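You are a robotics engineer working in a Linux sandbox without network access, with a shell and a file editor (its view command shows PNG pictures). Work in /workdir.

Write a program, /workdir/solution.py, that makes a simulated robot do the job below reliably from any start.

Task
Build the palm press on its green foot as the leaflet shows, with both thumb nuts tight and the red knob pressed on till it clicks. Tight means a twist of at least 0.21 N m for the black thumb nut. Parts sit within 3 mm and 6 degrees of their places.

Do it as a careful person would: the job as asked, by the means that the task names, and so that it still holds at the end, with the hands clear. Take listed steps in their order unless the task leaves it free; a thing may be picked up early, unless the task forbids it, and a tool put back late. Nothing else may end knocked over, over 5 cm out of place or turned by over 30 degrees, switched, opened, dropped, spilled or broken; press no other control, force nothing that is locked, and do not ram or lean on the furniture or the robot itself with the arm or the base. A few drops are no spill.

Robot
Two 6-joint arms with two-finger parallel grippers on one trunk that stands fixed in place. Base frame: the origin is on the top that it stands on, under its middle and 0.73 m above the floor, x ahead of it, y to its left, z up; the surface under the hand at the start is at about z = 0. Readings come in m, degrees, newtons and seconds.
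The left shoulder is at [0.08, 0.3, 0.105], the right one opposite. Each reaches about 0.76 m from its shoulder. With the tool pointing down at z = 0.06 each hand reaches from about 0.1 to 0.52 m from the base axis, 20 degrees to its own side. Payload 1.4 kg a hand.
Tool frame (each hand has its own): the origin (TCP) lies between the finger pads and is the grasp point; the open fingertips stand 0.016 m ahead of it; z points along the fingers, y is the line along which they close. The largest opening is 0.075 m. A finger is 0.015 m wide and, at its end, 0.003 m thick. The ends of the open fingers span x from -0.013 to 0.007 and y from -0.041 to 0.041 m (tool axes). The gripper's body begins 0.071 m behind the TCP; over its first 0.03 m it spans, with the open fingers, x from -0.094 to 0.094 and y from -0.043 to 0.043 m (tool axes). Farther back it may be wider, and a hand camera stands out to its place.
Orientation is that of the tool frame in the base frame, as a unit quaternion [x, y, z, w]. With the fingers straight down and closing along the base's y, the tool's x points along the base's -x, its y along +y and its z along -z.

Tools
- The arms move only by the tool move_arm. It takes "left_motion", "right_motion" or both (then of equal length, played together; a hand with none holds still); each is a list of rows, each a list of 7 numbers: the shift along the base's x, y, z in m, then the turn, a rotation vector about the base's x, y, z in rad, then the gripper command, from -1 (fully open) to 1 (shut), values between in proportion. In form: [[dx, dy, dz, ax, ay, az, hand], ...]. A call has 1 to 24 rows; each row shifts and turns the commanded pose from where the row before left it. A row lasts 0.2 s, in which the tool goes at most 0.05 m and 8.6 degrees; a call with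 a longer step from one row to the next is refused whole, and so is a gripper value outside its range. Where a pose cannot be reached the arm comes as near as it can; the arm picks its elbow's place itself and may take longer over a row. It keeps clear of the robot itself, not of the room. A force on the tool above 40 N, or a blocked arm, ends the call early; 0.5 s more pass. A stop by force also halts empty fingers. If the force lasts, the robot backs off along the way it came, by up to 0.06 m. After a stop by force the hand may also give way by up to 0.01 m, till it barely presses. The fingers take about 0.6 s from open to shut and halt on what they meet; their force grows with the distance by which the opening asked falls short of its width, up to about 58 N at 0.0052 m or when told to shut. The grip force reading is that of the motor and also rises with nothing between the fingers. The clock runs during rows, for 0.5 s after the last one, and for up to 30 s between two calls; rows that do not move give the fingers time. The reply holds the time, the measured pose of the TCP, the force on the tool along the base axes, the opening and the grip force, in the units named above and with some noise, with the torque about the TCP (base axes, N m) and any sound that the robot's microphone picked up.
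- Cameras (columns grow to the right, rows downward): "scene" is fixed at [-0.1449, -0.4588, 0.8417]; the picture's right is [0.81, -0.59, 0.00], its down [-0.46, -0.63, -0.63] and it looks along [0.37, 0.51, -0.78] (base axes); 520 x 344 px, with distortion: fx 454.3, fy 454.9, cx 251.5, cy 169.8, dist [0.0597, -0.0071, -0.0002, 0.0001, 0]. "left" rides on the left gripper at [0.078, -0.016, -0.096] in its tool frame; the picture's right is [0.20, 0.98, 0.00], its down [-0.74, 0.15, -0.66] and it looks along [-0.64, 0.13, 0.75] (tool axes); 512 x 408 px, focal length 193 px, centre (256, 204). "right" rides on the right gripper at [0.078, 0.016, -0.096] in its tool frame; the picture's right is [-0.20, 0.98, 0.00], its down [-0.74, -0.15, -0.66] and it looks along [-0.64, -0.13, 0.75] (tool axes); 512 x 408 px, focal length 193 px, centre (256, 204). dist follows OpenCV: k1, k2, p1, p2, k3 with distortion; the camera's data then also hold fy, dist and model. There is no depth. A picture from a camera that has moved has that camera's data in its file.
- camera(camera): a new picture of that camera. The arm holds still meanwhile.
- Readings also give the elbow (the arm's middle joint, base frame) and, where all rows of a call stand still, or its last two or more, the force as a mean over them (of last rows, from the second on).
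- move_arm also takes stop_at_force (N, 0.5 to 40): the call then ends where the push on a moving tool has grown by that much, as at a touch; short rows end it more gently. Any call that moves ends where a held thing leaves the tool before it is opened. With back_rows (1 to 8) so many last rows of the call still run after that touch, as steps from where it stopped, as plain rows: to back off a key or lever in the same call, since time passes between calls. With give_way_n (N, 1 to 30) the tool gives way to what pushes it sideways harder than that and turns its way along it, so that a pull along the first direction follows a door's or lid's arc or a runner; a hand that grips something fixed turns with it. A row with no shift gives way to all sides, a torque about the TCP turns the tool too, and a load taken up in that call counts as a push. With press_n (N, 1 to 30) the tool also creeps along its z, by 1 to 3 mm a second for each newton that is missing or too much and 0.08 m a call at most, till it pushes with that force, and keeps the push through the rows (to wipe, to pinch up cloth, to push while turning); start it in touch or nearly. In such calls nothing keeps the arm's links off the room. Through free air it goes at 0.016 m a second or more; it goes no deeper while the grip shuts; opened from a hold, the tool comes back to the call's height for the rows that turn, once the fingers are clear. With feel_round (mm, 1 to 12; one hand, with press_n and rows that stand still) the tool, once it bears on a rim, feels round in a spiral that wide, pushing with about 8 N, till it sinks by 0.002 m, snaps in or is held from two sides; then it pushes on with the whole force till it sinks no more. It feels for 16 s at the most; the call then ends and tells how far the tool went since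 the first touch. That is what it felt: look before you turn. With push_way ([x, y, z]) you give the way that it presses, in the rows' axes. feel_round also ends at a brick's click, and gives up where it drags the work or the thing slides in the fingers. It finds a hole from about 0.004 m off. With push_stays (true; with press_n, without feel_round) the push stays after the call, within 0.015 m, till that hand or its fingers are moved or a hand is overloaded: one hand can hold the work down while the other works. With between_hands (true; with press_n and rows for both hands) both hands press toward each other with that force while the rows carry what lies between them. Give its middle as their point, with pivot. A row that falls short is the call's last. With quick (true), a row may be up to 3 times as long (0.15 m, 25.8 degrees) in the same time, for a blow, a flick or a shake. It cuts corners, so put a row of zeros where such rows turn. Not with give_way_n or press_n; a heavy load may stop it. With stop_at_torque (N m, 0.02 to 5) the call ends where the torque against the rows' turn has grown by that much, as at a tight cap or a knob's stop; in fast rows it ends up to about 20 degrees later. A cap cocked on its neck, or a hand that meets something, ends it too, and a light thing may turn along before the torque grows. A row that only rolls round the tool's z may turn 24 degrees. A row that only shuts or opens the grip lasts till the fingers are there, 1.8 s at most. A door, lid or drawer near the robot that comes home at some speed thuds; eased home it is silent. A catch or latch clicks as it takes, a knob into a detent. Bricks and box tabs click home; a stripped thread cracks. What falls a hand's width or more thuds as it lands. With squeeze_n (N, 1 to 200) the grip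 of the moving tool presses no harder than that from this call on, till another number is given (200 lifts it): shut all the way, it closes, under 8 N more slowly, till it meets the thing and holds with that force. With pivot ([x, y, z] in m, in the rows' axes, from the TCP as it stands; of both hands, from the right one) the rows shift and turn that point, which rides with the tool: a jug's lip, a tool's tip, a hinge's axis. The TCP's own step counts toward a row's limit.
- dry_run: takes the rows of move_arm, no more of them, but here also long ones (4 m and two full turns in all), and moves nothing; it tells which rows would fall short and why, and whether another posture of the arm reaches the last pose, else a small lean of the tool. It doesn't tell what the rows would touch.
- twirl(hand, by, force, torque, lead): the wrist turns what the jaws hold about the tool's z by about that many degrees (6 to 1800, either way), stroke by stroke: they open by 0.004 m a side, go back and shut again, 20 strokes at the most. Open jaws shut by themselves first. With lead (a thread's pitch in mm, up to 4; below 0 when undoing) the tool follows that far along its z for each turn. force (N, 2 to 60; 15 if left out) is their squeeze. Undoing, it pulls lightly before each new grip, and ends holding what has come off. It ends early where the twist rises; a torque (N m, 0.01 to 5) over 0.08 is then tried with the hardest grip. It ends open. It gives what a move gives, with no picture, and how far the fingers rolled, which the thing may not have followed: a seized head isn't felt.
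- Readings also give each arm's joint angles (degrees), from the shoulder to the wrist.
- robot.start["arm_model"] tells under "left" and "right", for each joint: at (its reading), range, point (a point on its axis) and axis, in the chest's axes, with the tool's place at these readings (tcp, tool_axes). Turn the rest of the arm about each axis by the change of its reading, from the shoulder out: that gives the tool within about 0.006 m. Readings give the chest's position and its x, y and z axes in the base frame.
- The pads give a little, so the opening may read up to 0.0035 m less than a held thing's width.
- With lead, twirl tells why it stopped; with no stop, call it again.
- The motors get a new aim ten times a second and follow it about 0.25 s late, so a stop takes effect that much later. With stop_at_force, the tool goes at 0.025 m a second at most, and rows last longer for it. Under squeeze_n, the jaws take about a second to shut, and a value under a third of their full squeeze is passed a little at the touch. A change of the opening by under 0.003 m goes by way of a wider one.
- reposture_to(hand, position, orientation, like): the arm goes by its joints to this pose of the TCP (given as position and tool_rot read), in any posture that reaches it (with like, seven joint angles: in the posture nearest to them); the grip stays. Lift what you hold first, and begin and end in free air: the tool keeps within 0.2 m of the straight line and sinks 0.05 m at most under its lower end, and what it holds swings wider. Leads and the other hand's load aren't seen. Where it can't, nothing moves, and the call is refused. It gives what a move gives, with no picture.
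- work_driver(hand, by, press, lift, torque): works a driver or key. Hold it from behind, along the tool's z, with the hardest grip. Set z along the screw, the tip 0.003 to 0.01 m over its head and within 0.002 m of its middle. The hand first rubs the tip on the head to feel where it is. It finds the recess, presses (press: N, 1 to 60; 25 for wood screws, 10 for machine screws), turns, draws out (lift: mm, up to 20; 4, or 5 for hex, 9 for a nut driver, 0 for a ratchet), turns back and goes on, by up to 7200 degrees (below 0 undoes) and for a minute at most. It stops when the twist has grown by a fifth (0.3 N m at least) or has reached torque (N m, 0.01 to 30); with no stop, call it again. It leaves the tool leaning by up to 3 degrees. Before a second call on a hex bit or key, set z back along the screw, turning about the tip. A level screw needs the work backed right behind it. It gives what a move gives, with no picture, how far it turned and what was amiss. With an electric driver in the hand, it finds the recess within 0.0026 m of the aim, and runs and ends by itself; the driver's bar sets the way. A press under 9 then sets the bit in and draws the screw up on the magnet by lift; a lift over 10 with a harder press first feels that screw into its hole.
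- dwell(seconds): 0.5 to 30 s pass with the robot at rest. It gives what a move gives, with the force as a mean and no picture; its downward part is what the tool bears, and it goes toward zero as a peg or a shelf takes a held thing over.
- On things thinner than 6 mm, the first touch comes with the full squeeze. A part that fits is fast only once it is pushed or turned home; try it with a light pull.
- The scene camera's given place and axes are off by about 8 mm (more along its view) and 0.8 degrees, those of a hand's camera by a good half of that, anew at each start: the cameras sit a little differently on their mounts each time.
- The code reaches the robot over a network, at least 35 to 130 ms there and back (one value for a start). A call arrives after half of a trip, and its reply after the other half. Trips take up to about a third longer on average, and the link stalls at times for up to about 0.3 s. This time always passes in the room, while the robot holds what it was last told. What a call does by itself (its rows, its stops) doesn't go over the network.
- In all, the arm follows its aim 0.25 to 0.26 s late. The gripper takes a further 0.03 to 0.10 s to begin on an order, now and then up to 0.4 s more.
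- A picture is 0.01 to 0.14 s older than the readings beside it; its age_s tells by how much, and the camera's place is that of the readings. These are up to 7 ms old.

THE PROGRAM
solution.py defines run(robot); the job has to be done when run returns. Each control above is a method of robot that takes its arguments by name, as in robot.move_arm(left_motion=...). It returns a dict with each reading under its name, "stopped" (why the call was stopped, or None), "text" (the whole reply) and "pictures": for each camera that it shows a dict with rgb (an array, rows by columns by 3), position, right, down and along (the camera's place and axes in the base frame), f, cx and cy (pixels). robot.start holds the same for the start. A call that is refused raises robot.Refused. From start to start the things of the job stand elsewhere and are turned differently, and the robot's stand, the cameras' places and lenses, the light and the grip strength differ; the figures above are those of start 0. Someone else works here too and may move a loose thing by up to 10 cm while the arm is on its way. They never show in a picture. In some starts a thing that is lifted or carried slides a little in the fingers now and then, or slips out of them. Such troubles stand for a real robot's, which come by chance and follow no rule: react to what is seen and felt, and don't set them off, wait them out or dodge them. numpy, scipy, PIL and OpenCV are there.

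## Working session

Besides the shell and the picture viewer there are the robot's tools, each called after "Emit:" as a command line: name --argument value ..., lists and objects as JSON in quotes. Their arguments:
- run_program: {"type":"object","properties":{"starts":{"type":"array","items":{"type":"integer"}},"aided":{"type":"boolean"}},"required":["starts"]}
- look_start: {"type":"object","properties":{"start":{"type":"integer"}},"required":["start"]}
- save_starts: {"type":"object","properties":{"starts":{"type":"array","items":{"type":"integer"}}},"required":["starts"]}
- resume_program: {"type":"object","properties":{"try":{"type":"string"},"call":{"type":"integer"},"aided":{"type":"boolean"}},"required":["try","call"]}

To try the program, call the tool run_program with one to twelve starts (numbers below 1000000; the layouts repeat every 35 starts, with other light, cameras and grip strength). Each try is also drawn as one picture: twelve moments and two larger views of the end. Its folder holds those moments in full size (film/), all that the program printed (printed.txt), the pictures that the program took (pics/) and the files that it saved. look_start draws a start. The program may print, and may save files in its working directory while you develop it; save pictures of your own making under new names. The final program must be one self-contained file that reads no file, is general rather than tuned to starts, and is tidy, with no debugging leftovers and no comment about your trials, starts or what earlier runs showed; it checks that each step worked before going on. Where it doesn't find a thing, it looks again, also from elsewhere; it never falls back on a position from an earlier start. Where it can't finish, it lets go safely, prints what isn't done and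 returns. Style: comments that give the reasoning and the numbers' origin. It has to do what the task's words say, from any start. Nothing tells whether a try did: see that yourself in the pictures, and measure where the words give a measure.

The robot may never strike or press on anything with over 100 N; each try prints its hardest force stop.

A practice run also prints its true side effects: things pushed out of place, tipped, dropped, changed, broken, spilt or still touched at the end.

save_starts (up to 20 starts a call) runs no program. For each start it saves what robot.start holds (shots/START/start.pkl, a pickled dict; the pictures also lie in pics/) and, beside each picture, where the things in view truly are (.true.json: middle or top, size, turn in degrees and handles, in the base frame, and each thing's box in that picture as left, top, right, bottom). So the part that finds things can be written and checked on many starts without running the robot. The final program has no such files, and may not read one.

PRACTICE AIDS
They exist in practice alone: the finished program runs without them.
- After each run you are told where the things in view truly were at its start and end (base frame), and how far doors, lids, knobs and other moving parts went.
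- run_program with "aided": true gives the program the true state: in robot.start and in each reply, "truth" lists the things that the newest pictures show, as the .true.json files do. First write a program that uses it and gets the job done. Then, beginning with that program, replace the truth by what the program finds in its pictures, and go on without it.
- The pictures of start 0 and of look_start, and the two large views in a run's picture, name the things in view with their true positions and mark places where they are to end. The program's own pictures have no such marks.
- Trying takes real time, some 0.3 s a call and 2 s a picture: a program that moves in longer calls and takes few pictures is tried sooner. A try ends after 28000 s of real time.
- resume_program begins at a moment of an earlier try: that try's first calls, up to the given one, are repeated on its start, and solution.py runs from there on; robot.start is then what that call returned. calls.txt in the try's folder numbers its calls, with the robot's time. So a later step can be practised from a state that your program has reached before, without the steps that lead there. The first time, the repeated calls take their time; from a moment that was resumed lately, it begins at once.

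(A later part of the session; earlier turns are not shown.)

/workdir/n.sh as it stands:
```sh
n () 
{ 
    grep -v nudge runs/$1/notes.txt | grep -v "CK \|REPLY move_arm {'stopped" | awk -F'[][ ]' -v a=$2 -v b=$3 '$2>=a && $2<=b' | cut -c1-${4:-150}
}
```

```bash
cd /workdir && . ./env.sh && wc -l src/* && cat build.py && cat ed.py && cat env.sh
```

```text
   101 src/a_geometry.py
   280 src/b_shapes.py
   215 src/c_arm.py
   308 src/d_vision.py
   188 src/e_calibration.py
   188 src/f_search.py
   207 src/g_motion.py
   220 src/h_grasp.py
   443 src/i_job.py
  2150 total
import sys,glob
mode=sys.argv[1]
s=''.join(open(f).read() for f in sorted(glob.glob('/workdir/src/*.py')))
if mode=='final':
    open('/workdir/solution.py','w').write('\n'.join(l for l in s.split('\n') if '#DBG' not in l).rstrip()+'\n')
else:
    s+=''.join(open(f).read() for f in sys.argv[2:])+open('/workdir/dev.py').read()
    open('/workdir/sol_dev.py','w').write(s)
    if mode=='dev': open('/workdir/solution.py','w').write(s)
def sub(f,a,b):
    import glob; f=glob.glob('/workdir/src/'+f+'*')[0]
    s=open(f).read(); assert s.count(a)==1,(f,a,s.count(a)); open(f,'w').write(s.replace(a,b))
export OMP_NUM_THREADS=1 OPENBLAS_NUM_THREADS=1 PYTHONPATH=/workdir:$PYTHONPATH
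. /workdir/n.sh
```

```bash
cd /workdir && cat src/a_geometry.py src/b_shapes.py src/c_arm.py
```

```text
"""Build the palm press: die, two sleeves, bridge, two thumb nuts, spring, ram, knob.

The fits are about half a millimetre wide, while the arms are soft, sticky and read
several degrees wrong. So each arm first calibrates itself by looking at the foot, the
parts are found in those same pictures, and every part is measured again by the hand's
camera before it is gripped and before it is put in.

Units are m, rad, N and s. A pose is a 4 x 4 matrix. "The room" is the base frame, pinned
to the foot where that was first seen.
"""
import collections
import contextlib
import functools
import itertools

import cv2
import numpy as np
from scipy.ndimage import maximum_filter1d, median_filter, minimum_filter1d
from scipy.spatial.transform import Rotation

MM = 1e-3
DEG = np.pi / 180
UP = np.array([0.0, 0.0, 1.0])


class Failed(Exception):
    """A step did not work out; the text says what was seen or felt."""


class Hopeless(Exception):
    """Trying again would not help."""


# ---------------------------------------------------------------- geometry

def turn(vector):
    """The rotation matrix of a rotation vector."""
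    return cv2.Rodrigues(np.array(vector, float))[0]


def turn_of(matrix):
    """The rotation vector of a rotation matrix or a pose."""
    return Rotation.from_matrix(matrix[:3, :3]).as_rotvec()


def pose(place=(0, 0, 0), axes=None):
    result = np.eye(4)
    result[:3, 3] = place
    if axes is not None:
        result[:3, :3] = axes
    return result


def inverse(frame):
    return pose(-frame[:3, 3] @ frame[:3, :3], frame[:3, :3].T)


def carry(frame, points):
    """Points given in a frame, as seen from outside it."""
    return np.asarray(points) @ frame[:3, :3].T + frame[:3, 3]


def step(six):
    """The pose of a shift and a rotation vector."""
    return pose(six[:3], turn(six[3:]))


def step_between(first, second):
    """The six numbers for which first @ step(six) is second."""
    change = inverse(first) @ second
    return np.r_[change[:3, 3], turn_of(change)]


def step_outside(frame):
    """The matrix that restates a small step of a frame as a step outside it."""
    axes = frame[:3, :3]
    return np.block([[axes, np.cross(frame[:3, 3], axes.T).T], [0 * axes, axes]])


def raised(frame, height):
    return pose(height * UP) @ frame


def spun(frame, angle):
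    return frame @ pose(axes=turn(angle * UP))


def blend(first, second, share):
    return first @ step(share * step_between(first, second))


def norm(vector):
    return np.linalg.norm(vector, axis=-1)


def hand_axes(heading, tilt, lean=0.0):
    """Fingers down, swung forward by tilt toward the heading, and sideways by lean."""
    return (turn(heading * UP) @ turn([lean, 0, 0]) @ turn([0, -tilt, 0])
            @ np.diag([-1.0, 1.0, -1.0]))


# ---------------------------------------------------------------- shapes

def line_points(start, end, count):
    """Points along a line, each with the line's direction."""
    start, end = np.array(start, float), np.array(end, float)
    shares = np.arange(1, count + 1)[:, None] / (count + 1)
    return np.c_[start + shares * (end - start),
                 np.tile((end - start) / norm(end - start), (count, 1))]


def circle_points(x, y, z, radius):
    """Points round a level circle, about 2.5 mm apart, each with its tangent."""
    angle = np.linspace(0, 2 * np.pi, 3 + int(radius / 0.43 / MM), endpoint=False)
    cos, sin = np.cos(angle), np.sin(angle)
    return np.c_[x + radius * cos, y + radius * sin, z + 0 * cos, -sin, cos, 0 * cos]


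def slab(starts, ways, low, high):
    """Where rays enter and leave the space between two values of one coordinate."""
    one, other = (low - starts) / ways, (high - starts) / ways
    return np.minimum(one, other), np.maximum(one, other)


def ball(starts, ways, radius):
    """Where rays enter and leave a ball, or a disc, round the origin."""
    a, b = (ways * ways).sum(1), (starts * ways).sum(1)
    root = np.sqrt(np.maximum(b * b - a * ((starts * starts).sum(1) - radius ** 2), 0))
    return (-b - root) / a, (root - b) / a


def outside_distance(*beyond):
    """Signed distance from a solid, given how far points lie beyond each pair of faces."""
    beyond = np.array(beyond)
    return np.sqrt(np.square(np.maximum(beyond, 0)).sum(0)) + np.minimum(beyond.max(0), 0)


SKIN = 0.15 * MM  # solids shrink by this in sight tests, so as not to hide their own edges


class Round:
    """An upright cylinder, given in mm."""

    def __init__(self, radius, low, high, x=0, y=0):
        self.radius, self.low, self.high, self.x, self.y = MM * np.array([radius, low, high, x, y])

    def edges(self, eye):
        x, y, radius = self.x, self.y, self.radius
        found = [circle_points(x, y, z, radius) for z in (self.low, self.high)]
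        facing = np.arctan2(eye[1] - y, eye[0] - x)
        aside = np.arccos(radius / max(np.hypot(eye[0] - x, eye[1] - y), radius))
        count = max(2, int((self.high - self.low) / (3.5 * MM)))
        for angle in (facing - aside, facing + aside):
            at = x + radius * np.cos(angle), y + radius * np.sin(angle)
            found.append(line_points((*at, self.low), (*at, self.high), count))
        return np.vstack(found)

    def span(self, points, ways):
        return ball(points[:, :2] - (self.x, self.y), ways[:, :2], self.radius - SKIN)

    def hides(self, points, eye):
        ways = eye - points + 1e-12
        enters, leaves = zip(slab(points[:, 2], ways[:, 2], self.low + SKIN, self.high - SKIN),
                             self.span(points, ways))
        return np.minimum(np.minimum(*leaves), 1) > np.maximum(np.maximum(*enters), 0)

    def beside(self, x, y):
        return [np.hypot(x - self.x, y - self.y) - self.radius]


class Mouth(Round):
    """The rim of a hole in a level face."""

    def __init__(self, radius, height, x=0):
        super().__init__(radius, height, height, x)

    def edges(self, _eye):
        return circle_points(self.x, self.y, self.high, self.radius)

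    def hides(self, points, _eye):
        return np.zeros(len(points), bool)


class Dome(Round):
    """The cap of a ball, given by its base's radius and its two heights."""

    def __init__(self, *sizes):
        super().__init__(*sizes)
        rise = self.high - self.low
        self.curve = (self.radius ** 2 + rise ** 2) / (2 * rise)
        self.centre = (self.high - self.curve) * UP

    def edges(self, eye):
        far = norm(eye - self.centre)
        axes = np.linalg.svd([eye - self.centre])[2][::-1]  # its last row lies along the sight
        rim = circle_points(0, 0, 0, self.curve * np.sqrt(max(1 - (self.curve / far) ** 2, 0)))
        rim = np.c_[rim[:, :3] @ axes + self.centre + (eye - self.centre) * (self.curve / far) ** 2,
                    rim[:, 3:] @ axes]
        return np.vstack([rim[rim[:, 2] > self.low], [0, 0, self.high, 1, 0, 0],
                          circle_points(0, 0, self.low, self.radius)[::7]])

    def span(self, points, ways):
        return ball(points - self.centre, ways, self.curve - SKIN)


class Coil(Round):
    """A spring, seen as the middle line of its wire: six turns, with half a turn flat at each end."""

    def edges(self, _eye):
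        turns = np.linspace(0, 6, 150)
        heights = np.interp(turns, (0.5, 5.5), (self.low + 0.8 * MM, self.high - 0.8 * MM))
        around = (self.radius - 0.7 * MM) * np.exp(2j * np.pi * turns)
        points = np.c_[around.real, around.imag, heights]
        tangents = np.gradient(points, axis=0)
        return np.c_[points, tangents / norm(tangents)[:, None]]

    hides = Mouth.hides


class Block:
    """An upright box about the z axis, given in mm by its half sizes and two heights."""

    def __init__(self, half_x, half_y, low, high):
        self.half_x, self.half_y, self.low, self.high = MM * np.array([half_x, half_y, low, high])

    def edges(self, _eye):
        corners = np.array([(1, 1), (-1, 1), (-1, -1), (1, -1)]) * (self.half_x, self.half_y)
        found = []
        for one, other in zip(corners, np.roll(corners, 1, 0)):
            count = int(norm(one - other) / (4 * MM))
            found += [line_points((*one, z), (*other, z), count) for z in (self.low, self.high)]
            found.append(line_points((*one, self.low), (*one, self.high), 3))
        return np.vstack(found)

    def hides(self, points, eye):
        enter, leave = slab(points, eye - points + 1e-12,
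                            np.array([-self.half_x, -self.half_y, self.low]) + SKIN,
                            np.array([self.half_x, self.half_y, self.high]) - SKIN)
        return np.minimum(leave.min(1), 1) > np.maximum(enter.max(1), 0)

    def beside(self, x, y):
        return [abs(x) - self.half_x, abs(y) - self.half_y]


# The kit's dimensions, measured photogrammetrically. Each origin is the middle of the
# underside. Foot and bridge are long along their x.
SHAPES = {
    "foot": [Block(84.9, 44.9, 0.6, 17.9), Round(13.2, 17.8, 17.9)]
    + [Round(3.7, 17.9, 108.3, x=x) for x in (-50, 50)]
    + [Round(3.9, 108.3, 122.4, x=x) for x in (-50, 50)]
    + [Round(5.1, 17.9, 22.1, x=x, y=y) for x in (-74.1, 74.1) for y in (-33, 33)],
    "die": [Round(13.3, 0, 18.3), Mouth(10.6, 19.2)],
    "sleeve": [Round(11, 0, 75), Mouth(5.5, 0), Mouth(5.5, 75)],
    "bridge": [Block(67.9, 18, 0.4, 16), Round(8.8, 16, 24.2), Mouth(6.6, 0.4), Mouth(6.6, 24.2)]
    + [Mouth(4.2, z, x) for x in (-50, 50) for z in (0.4, 16)],
    "nut": [Round(14.7, 5.3, 15), Round(7.8, 0.4, 5.3), Mouth(4.1, 0.4), Mouth(4.1, 15)],
    "spring": [Coil(11.7, 0, 30)],
    "ram": [Round(5.8, 0.8, 82.4), Round(14, 82.4, 90), Round(4.7, 90, 100.6)],
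    "knob": [Round(11.8, 0.1, 16.1), Round(20.9, 16.1, 25.2), Dome(20.9, 25.2, 32.2), Mouth(5.5, 0.1)],
    "press": [Block(68, 20, 0, 124)],  # the room that the built press takes
    # The camera mast and the arms' turrets, as wide as dry_run keeps a hand away from them.
    "robot": [Round(55, 0, 65), Round(25, 65, 900)]
    + [Round(radius, 0, high, x=60, y=y) for radius, high in ((78, 100), (56, 165))
       for y in (-300, 300)],
}
# Each part's colour, the tilts about its x axis at which it can come to rest, and for each
# of them the height in mm of what then shows from above.
LOOKS = {"bridge": ("green", {0: 16}), "die": ("brass", {0: 20, 90: 13, 180: 20}),
         "knob": ("red", {0: 23, 59.5: 18, 180: 16}), "nut": ("black", {0: 15, 90: 15, 180: 10}),
         "sleeve": ("steel", {0: 75, 90: 11}), "ram": ("steel", {0: 89, 84.3: 10}),
         "spring": ("steel", {0: 29, 90: 12})}


class Thing:
    """A piece of the kit and where it is believed to be (None while that is unknown)."""

    def __init__(self, kind, frame=None):
        self.kind, self.frame, self.solids = kind, frame, SHAPES[kind]
        self.hull = np.vstack([solid.edges(UP)[:, :3] for solid in self.solids])
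        self.height, self.reach = self.hull[:, 2].max(), norm(self.hull).max()
        self.wire = isinstance(self.solids[0], Coil)
        # A part that is there has a third or more of its edges met, the thin and shiny spring
        # and ram a fifth; clutter stays under these shares.
        self.least_met = 0.15 if kind in ("spring", "ram") else 0.22
        self.fitted = False
        self.hints = []  # poses to check first while it is missing

    @property
    def place(self):
        return self.frame[:3, 3]

    @property
    def upright(self):
        return self.frame[2, 2] > np.cos(15 * DEG)

    @property
    def looks_round(self):
        return self.kind not in ("bridge", "foot") and abs(self.frame[2, 2]) > np.cos(15 * DEG)

    @property
    def middle(self):
        return carry(self.frame, self.height / 2 * UP)

    @property
    def top(self):
        return carry(self.frame, self.hull)[:, 2].max()

    def resting(self, place, axes):
        """The pose with these axes in which it rests with its middle above a place."""
        turned = (self.hull - self.height / 2 * UP) @ axes.T
        return pose(place - turned[:, 2].min() * UP, axes) @ pose(-self.height / 2 * UP)

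    def pieces(self):
        return [carry(self.frame, solid.edges(UP)[:, :3]) for solid in self.solids]

    def edges(self, eye):
        """Points on the edges and outlines as seen from the eye, and their tangents."""
        eye = carry(inverse(self.frame), eye)
        found = np.vstack([solid.edges(eye) for solid in self.solids])
        return carry(self.frame, found[:, :3]), found[:, 3:] @ self.frame[:3, :3].T

    def hides(self, points, eye):
        back = inverse(self.frame)
        points, eye = carry(back, points), carry(back, eye)
        return np.any([solid.hides(points, eye) for solid in self.solids], axis=0)

    def distance(self, points):
        """The hands come from above, so all that lies under an upright solid counts as in it."""
        x, y, z = carry(inverse(self.frame), points).T
        under = np.inf if self.upright else 0
        return np.min([outside_distance(*solid.beside(x, y),
                                        np.maximum(z - solid.high, solid.low - under - z))
                       for solid in self.solids], axis=0)


WIDEST = 0.075
PAD = MM * np.array([-2, 0, 6])  # the middle of the pads' ends, in the tool frame
# A finger is a blade. Its sections in mm, measured with the other hand's camera:
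# tool z, least and greatest tool x, and thickness outward from the pad.
FINGER_SECTIONS = MM * np.array([(15.7, -6.3, 5.4, 3.0), (-12, -30, 6, 7.6), (-30, -46, 6, 15.2),
                                 (-44, -66, 6, 21), (-52, -92, 6, 24), (-71, -92, 6, 25)])
# Straight stretches of a finger's outline in its own camera: (x, from the pad, z) in mm.
FINGER_OUTLINE = [((5.39, 0, 15.63), (5.39, 3.04, 15.63), 1),
                  ((5.39, 3.04, 15.63), (5.94, 7.62, -12.02), 10),
                  ((5.94, 7.62, -12.02), (6.03, 23.74, -50.69), 16),
                  ((-6.28, 0, 15.62), (-45.47, 1.78, -30.0), 14)]


def hand_pieces(opening):
    """Fingers, slide plate and motor as convex pieces, 2 x 2 x 2 corners in the tool frame."""
    pieces = []
    for side in (-1, 1):
        rings = [[[(x, side * (opening / 2 + y), z) for x in (least, most)] for y in (0, thick)]
                 for z, least, most, thick in FINGER_SECTIONS]
        pieces += [np.array(pair) for pair in zip(rings, rings[1:])]
    return pieces + [box_corners((-94, 6), (-43, 43), (-88, -71)),
                     box_corners((-73, -15), (-29, 29), (-195, -88))]


def box_corners(xs, ys, zs):
    return MM * np.array(list(itertools.product(xs, ys, zs)), float).reshape(2, 2, 2, 3)


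@functools.lru_cache(maxsize=32)
def hand_surface(opening):
    """Points on the whole hand with its camera, too close for a stud to pass between them."""
    rails = box_corners((-94, 6), (-43, 43), (-71, -58))
    camera = box_corners((70, 102), (-38, 38), (-127, -90))
    bracket = box_corners((-15, 70), (-22, 22), (-122, -105))
    found = []
    for corners in hand_pieces(opening) + [rails, camera, bracket]:
        for axis in range(3):
            first, second = np.moveaxis(corners, axis, 0)
            count = int(norm(second - first).max() / (8 * MM)) + 2
            corners = np.linspace(first, second, count, axis=axis)
        outer = np.ones(corners.shape[:3], bool)
        outer[1:-1, 1:-1, 1:-1] = False
        found.append(corners[outer])
    return np.unique(np.vstack(found).round(4), axis=0)


# ---------------------------------------------------------------- the arms

# Link lengths as robot.start["arm_model"] gives them. Joints here: yaw, shoulder, elbow,
# wrist pitch, wrist swing and roll, signed alike for both arms. The limits keep some
# degrees from the stops.
UPPER_ARM, FOREARM, WRIST = 0.264, np.array([0.245, 0, 0.06]), 0.074
SHOULDER_AHEAD, WRIST_TO_TCP = 0.02, np.array([0.044, 0, 0.1662])
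LOWEST = DEG * np.array([-145, -85, 5, -85, -85, -110])
HIGHEST = DEG * np.array([145, 115, 172, 85, 85, 110])
FINGERS_DOWN = hand_axes(0, 0)

# A joint is a spring (N m per rad) toward its aim and sticks till that is some tenths of a
# degree away. These values were fitted to the readings after small steps.
STIFFNESS = np.array([80, 80, 80, 10, 10, 10])
FRICTION = DEG * np.array([0.39, 0.45, 0.82, 0.68, 0.73, 0.6])
FRICTION_PER_LOAD = DEG * np.array([0, 0.09, 0, 0, 0, 0])

# What lies between the readings and the truth, as 5 rows of 6: joint zero errors, the
# camera's error on its mount, the error of the arm's base, flex (rad per N m) and play.
# Typical values and spreads are from calibrating this type of arm on the foot.
USUAL_ERRORS = np.array([np.zeros(6), np.zeros(6), [0, 0, 0, 0, -1.2 * DEG, 0],
                         DEG * np.array([0, 0.045, 0.06, 0.27, 0.4, 0.15]),
                         DEG * np.array([0.18, 0.05, 0.03, 0.02, 0.05, 0.05])])
ERROR_SPREADS = np.array([DEG * np.array([3, 0.6, 0.6, 2, 2, 4]),
                          [6 * MM] * 3 + [0.4 * DEG] * 3,
                          [25 * MM, 25 * MM, 5 * MM, 0.3 * DEG, 0.5 * DEG, 0.3 * DEG],
                          DEG * np.array([0.001, 0.015, 0.03, 0.07, 0.1, 0.1]),
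                          DEG * np.array([0.03, 0.02, 0.02, 0.02, 0.02, 0.02])])


def chain(base, joints):
    """The tool's pose, and a point on each joint's axis with that axis."""
    links = [([0, 0, 0], 2, 0), ([SHOULDER_AHEAD, 0, 0], 1, 0), (UPPER_ARM * UP, 1, np.pi / 2),
             (FOREARM, 1, np.pi / 2), (-WRIST * UP, 0, 0), ([0, 0, 0], 2, 0)]
    place, axes, points, ways = base, np.eye(3), [], []
    for (link, axis, straight), angle in zip(links, joints):
        place = place + axes @ link
        points.append(place)
        ways.append(axes[:, axis])
        axes = axes @ turn(np.eye(3)[axis] * (angle - straight))
    axes = axes @ FINGERS_DOWN
    return pose(place + axes @ WRIST_TO_TCP, axes), np.array(points), np.array(ways)


def jacobian(base, joints):
    """Shift of the TCP and turn of the tool for each joint's turn."""
    tool, points, ways = chain(base, joints)
    return np.c_[np.cross(ways, tool[:3, 3] - points), ways].T


def unchain(base, tool):
    """The elbow-up joint angles for a pose; one too far away gets a straight elbow."""
    wrist = carry(tool, -WRIST_TO_TCP) - base
    yaw = np.arctan2(wrist[1], wrist[0])
    rest = turn(-yaw * UP) @ tool[:3, :3] @ FINGERS_DOWN
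    pitch = np.arctan2(rest[0, 2], rest[2, 2])
    out = np.hypot(*wrist[:2]) - SHOULDER_AHEAD + WRIST * np.sin(pitch)
    up = wrist[2] + WRIST * np.cos(pitch)
    fore = norm(FOREARM)
    cos = (out ** 2 + up ** 2 - UPPER_ARM ** 2 - fore ** 2) / (2 * UPPER_ARM * fore)
    bend = np.arccos(np.clip(cos, -1, 1))
    shoulder = np.arctan2(out, up) - np.arctan2(fore * np.sin(bend),
                                                UPPER_ARM + fore * np.cos(bend))
    elbow = bend + np.arctan2(FOREARM[2], FOREARM[0])
    return np.array([yaw, shoulder, elbow, pitch + np.pi - shoulder - elbow,
                     -np.arcsin(np.clip(rest[1, 2], -1, 1)), np.arctan2(rest[1, 0], rest[1, 1])])


def spare_angle(joints):
    """How far the joints are from their limits; the elbow is kept from going straight."""
    return min((joints - LOWEST).min(), (HIGHEST - joints).min(), joints[2] - 28 * DEG)


def weight_torques(base, joints):
    """The arm's own weight on each joint; the masses are rough, the fitted flex scales them."""
    tool, points, ways = chain(base, joints)
    masses = np.array([0, 1.5, 1.0, 0.47, 0.4, 0.7])
    middles = np.vstack([(points[:4] + points[1:5]) / 2,
                         points[4] + np.array([[0, 0, 0.02], [0.008, 0, 0.08]]) @ tool[:3, :3].T])
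    moments = np.array([masses[i:] @ (middles[i:] - points[i]) for i in range(6)])
    return 9.81 * (ways[:, 1] * moments[:, 0] - ways[:, 0] * moments[:, 1])


class Arm:
    """One arm: its readings, its calibration and the aim that its motors were last given."""

    def __init__(self, robot, name):
        self.robot, self.name = robot, name
        self.side = 1 if name == "left" else -1
        self.base = np.array([0.06, 0.3 * self.side, 0.105])
        self.errors = USUAL_ERRORS.copy()
        self.take_reading(robot.start)
        self.aim = self.target = self.joints  # what the motors are told, and what is meant
        self.trims = np.zeros((2, 6))  # learnt additions to the lead, for turning either way
        self.grip = -1.0
        self.heard = ""
        self.barred = []  # joint angles at which a try has failed
        self.grasp = self.in_hand = None  # how a part was taken, and its pose in the tool frame
        self.given_mount = inverse(chain(self.base, self.joints)[0]) @ camera_pose(
            robot.start["pictures"][name])

    def take_reading(self, reply):
        """Joint angles come in steps of 0.1 degree; the TCP's reading (0.1 mm) sharpens them."""
        self.reply = reply
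        yaw, shoulder, _, elbow, pitch, swing, roll = reply[self.name + "_joint angles"]
        joints = DEG * np.array([-self.side * yaw, shoulder, elbow, pitch,
                                 self.side * (swing - 90), self.side * roll])
        miss = reply[self.name + "_position"] - chain(self.base, joints)[0][:3, 3]
        slopes = jacobian(self.base, joints)[:3]
        trust = (0.12 * MM / (0.04 * DEG)) ** 2
        self.joints = joints + slopes.T @ np.linalg.solve(slopes @ slopes.T + trust * np.eye(3),
                                                          miss)
        self.opening = reply[self.name + "_gripper_width"]

    def mirrored(self, joints):
        return joints * (self.side, 1, 1, 1, self.side, self.side)

    def posture(self):
        """All that the true pose depends on: joints, their load, and the side of their play."""
        return (self.joints, weight_torques(self.base, self.joints),
                np.tanh((self.aim - self.joints) / (0.23 * DEG)))

    def stand(self, errors):
        return pose(self.base) @ step(errors[2]) @ pose(-self.base)

    def tool_at(self, posture, errors):
        joints, load, side = posture
        true_joints = joints + errors[0] + errors[3] * load - errors[4] * side
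        return self.stand(errors) @ chain(self.base, true_joints)[0]

    def mount(self, errors):
        return self.given_mount @ step(errors[1])

    @property
    def tool(self):
        """Where the tool truly is in the room."""
        return self.tool_at(self.posture(), self.errors)

    def tool_for(self, joints):
        """Where the tool truly is at these joint readings."""
        return self.tool_at((joints, weight_torques(self.base, joints), 0), self.errors)

    @property
    def goal(self):
        """The pose that the tool is meant to have."""
        return self.tool_for(self.target)

    def lead(self, joints, sides):
        """How far beyond the joints the aim has to lie to turn them these ways (1, 0 or -1)."""
        friction = FRICTION + FRICTION_PER_LOAD * abs(weight_torques(self.base, joints))
        return sides * friction + (self.trims * [1 + sides, 1 - sides]).mean(0)

    def joints_for(self, tool):
        """The joint readings at which the tool truly has this pose."""
        joints = unchain(self.base, inverse(self.stand(self.errors)) @ tool)
        return joints - self.errors[0] - self.errors[3] * weight_torques(self.base, joints)

    def motion(self, aims):
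        """The argument of move_arm or dry_run that gives the motors one aim per row."""
        tools = [chain(self.base, aim)[0] for aim in [self.aim, *aims]]
        return {self.name + "_motion": [
            np.r_[after[:3, 3] - before[:3, 3], turn_of(after @ inverse(before)),
                  self.grip].tolist() for before, after in zip(tools, tools[1:])]}

    def can_follow(self, path):
        """Whether the robot's guard against meeting itself lets the arm take this path."""
        thinned = path[::-(len(path) // 24 + 1)][::-1]
        return "fall short" not in self.robot.dry_run(**self.motion(thinned))["text"]

    def send(self, aims, **options):
        """Play the aims. Whatever ends a call early also sets the aim to where the arm is."""
        aims = np.clip(aims, LOWEST - 2 * DEG, HIGHEST + 2 * DEG)
        for first in range(0, len(aims), 24):
            batch = aims[first:first + 24]
            self.take_reading(self.robot.move_arm(**self.motion(batch), **options))
            self.aim = batch[-1]
            self.heard += self.reply.get("heard") or ""
            if self.reply["stopped"] or "out of reach" in self.reply["text"]:
                self.aim = self.target = self.joints
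                raise Failed(f"{self.name} arm: {self.reply['stopped'] or 'out of reach'}")

    def rows_through(self, corners):
        """Aims from corner to corner in joint space, within a row's 50 mm and 8.6 degrees."""
        aims = [self.aim]
        for corner in corners:
            start, change = aims[-1], corner - aims[-1]
            speeds = np.array([jacobian(self.base, start + share * change) @ change
                               for share in np.linspace(0, 1, 5)])
            need = max(norm(speeds[:, :3]).max() / 0.046, norm(speeds[:, 3:]).max() / (8 * DEG))
            count = int(need) + 1
            aims += [start + change * (i + 1) / count for i in range(count)]
        return aims[1:]

    def restate_aim(self, joints):
        """Rows are relative; this absolute move makes the motors' aim known."""
        tool = chain(self.base, joints)[0]
        with contextlib.suppress(self.robot.Refused):  # close to the robot's body it declines
            self.take_reading(self.robot.reposture_to(
                hand=self.name, position=tool[:3, 3].tolist(),
                orientation=Rotation.from_matrix(tool[:3, :3]).as_quat().tolist(),
                like=self.reply[self.name + "_joint angles"]))
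            self.aim = self.target = joints

    @property
    def held(self):
        return self.grasp and self.grasp.part

    def grips(self, width):
        """Whether the shut fingers stand at a width, less what the pads give."""
        return abs(self.opening + 1.5 * MM - width) < 3 * MM

    def look(self):
        return View(self, self.robot.camera(camera=self.name)["pictures"][self.name])
```

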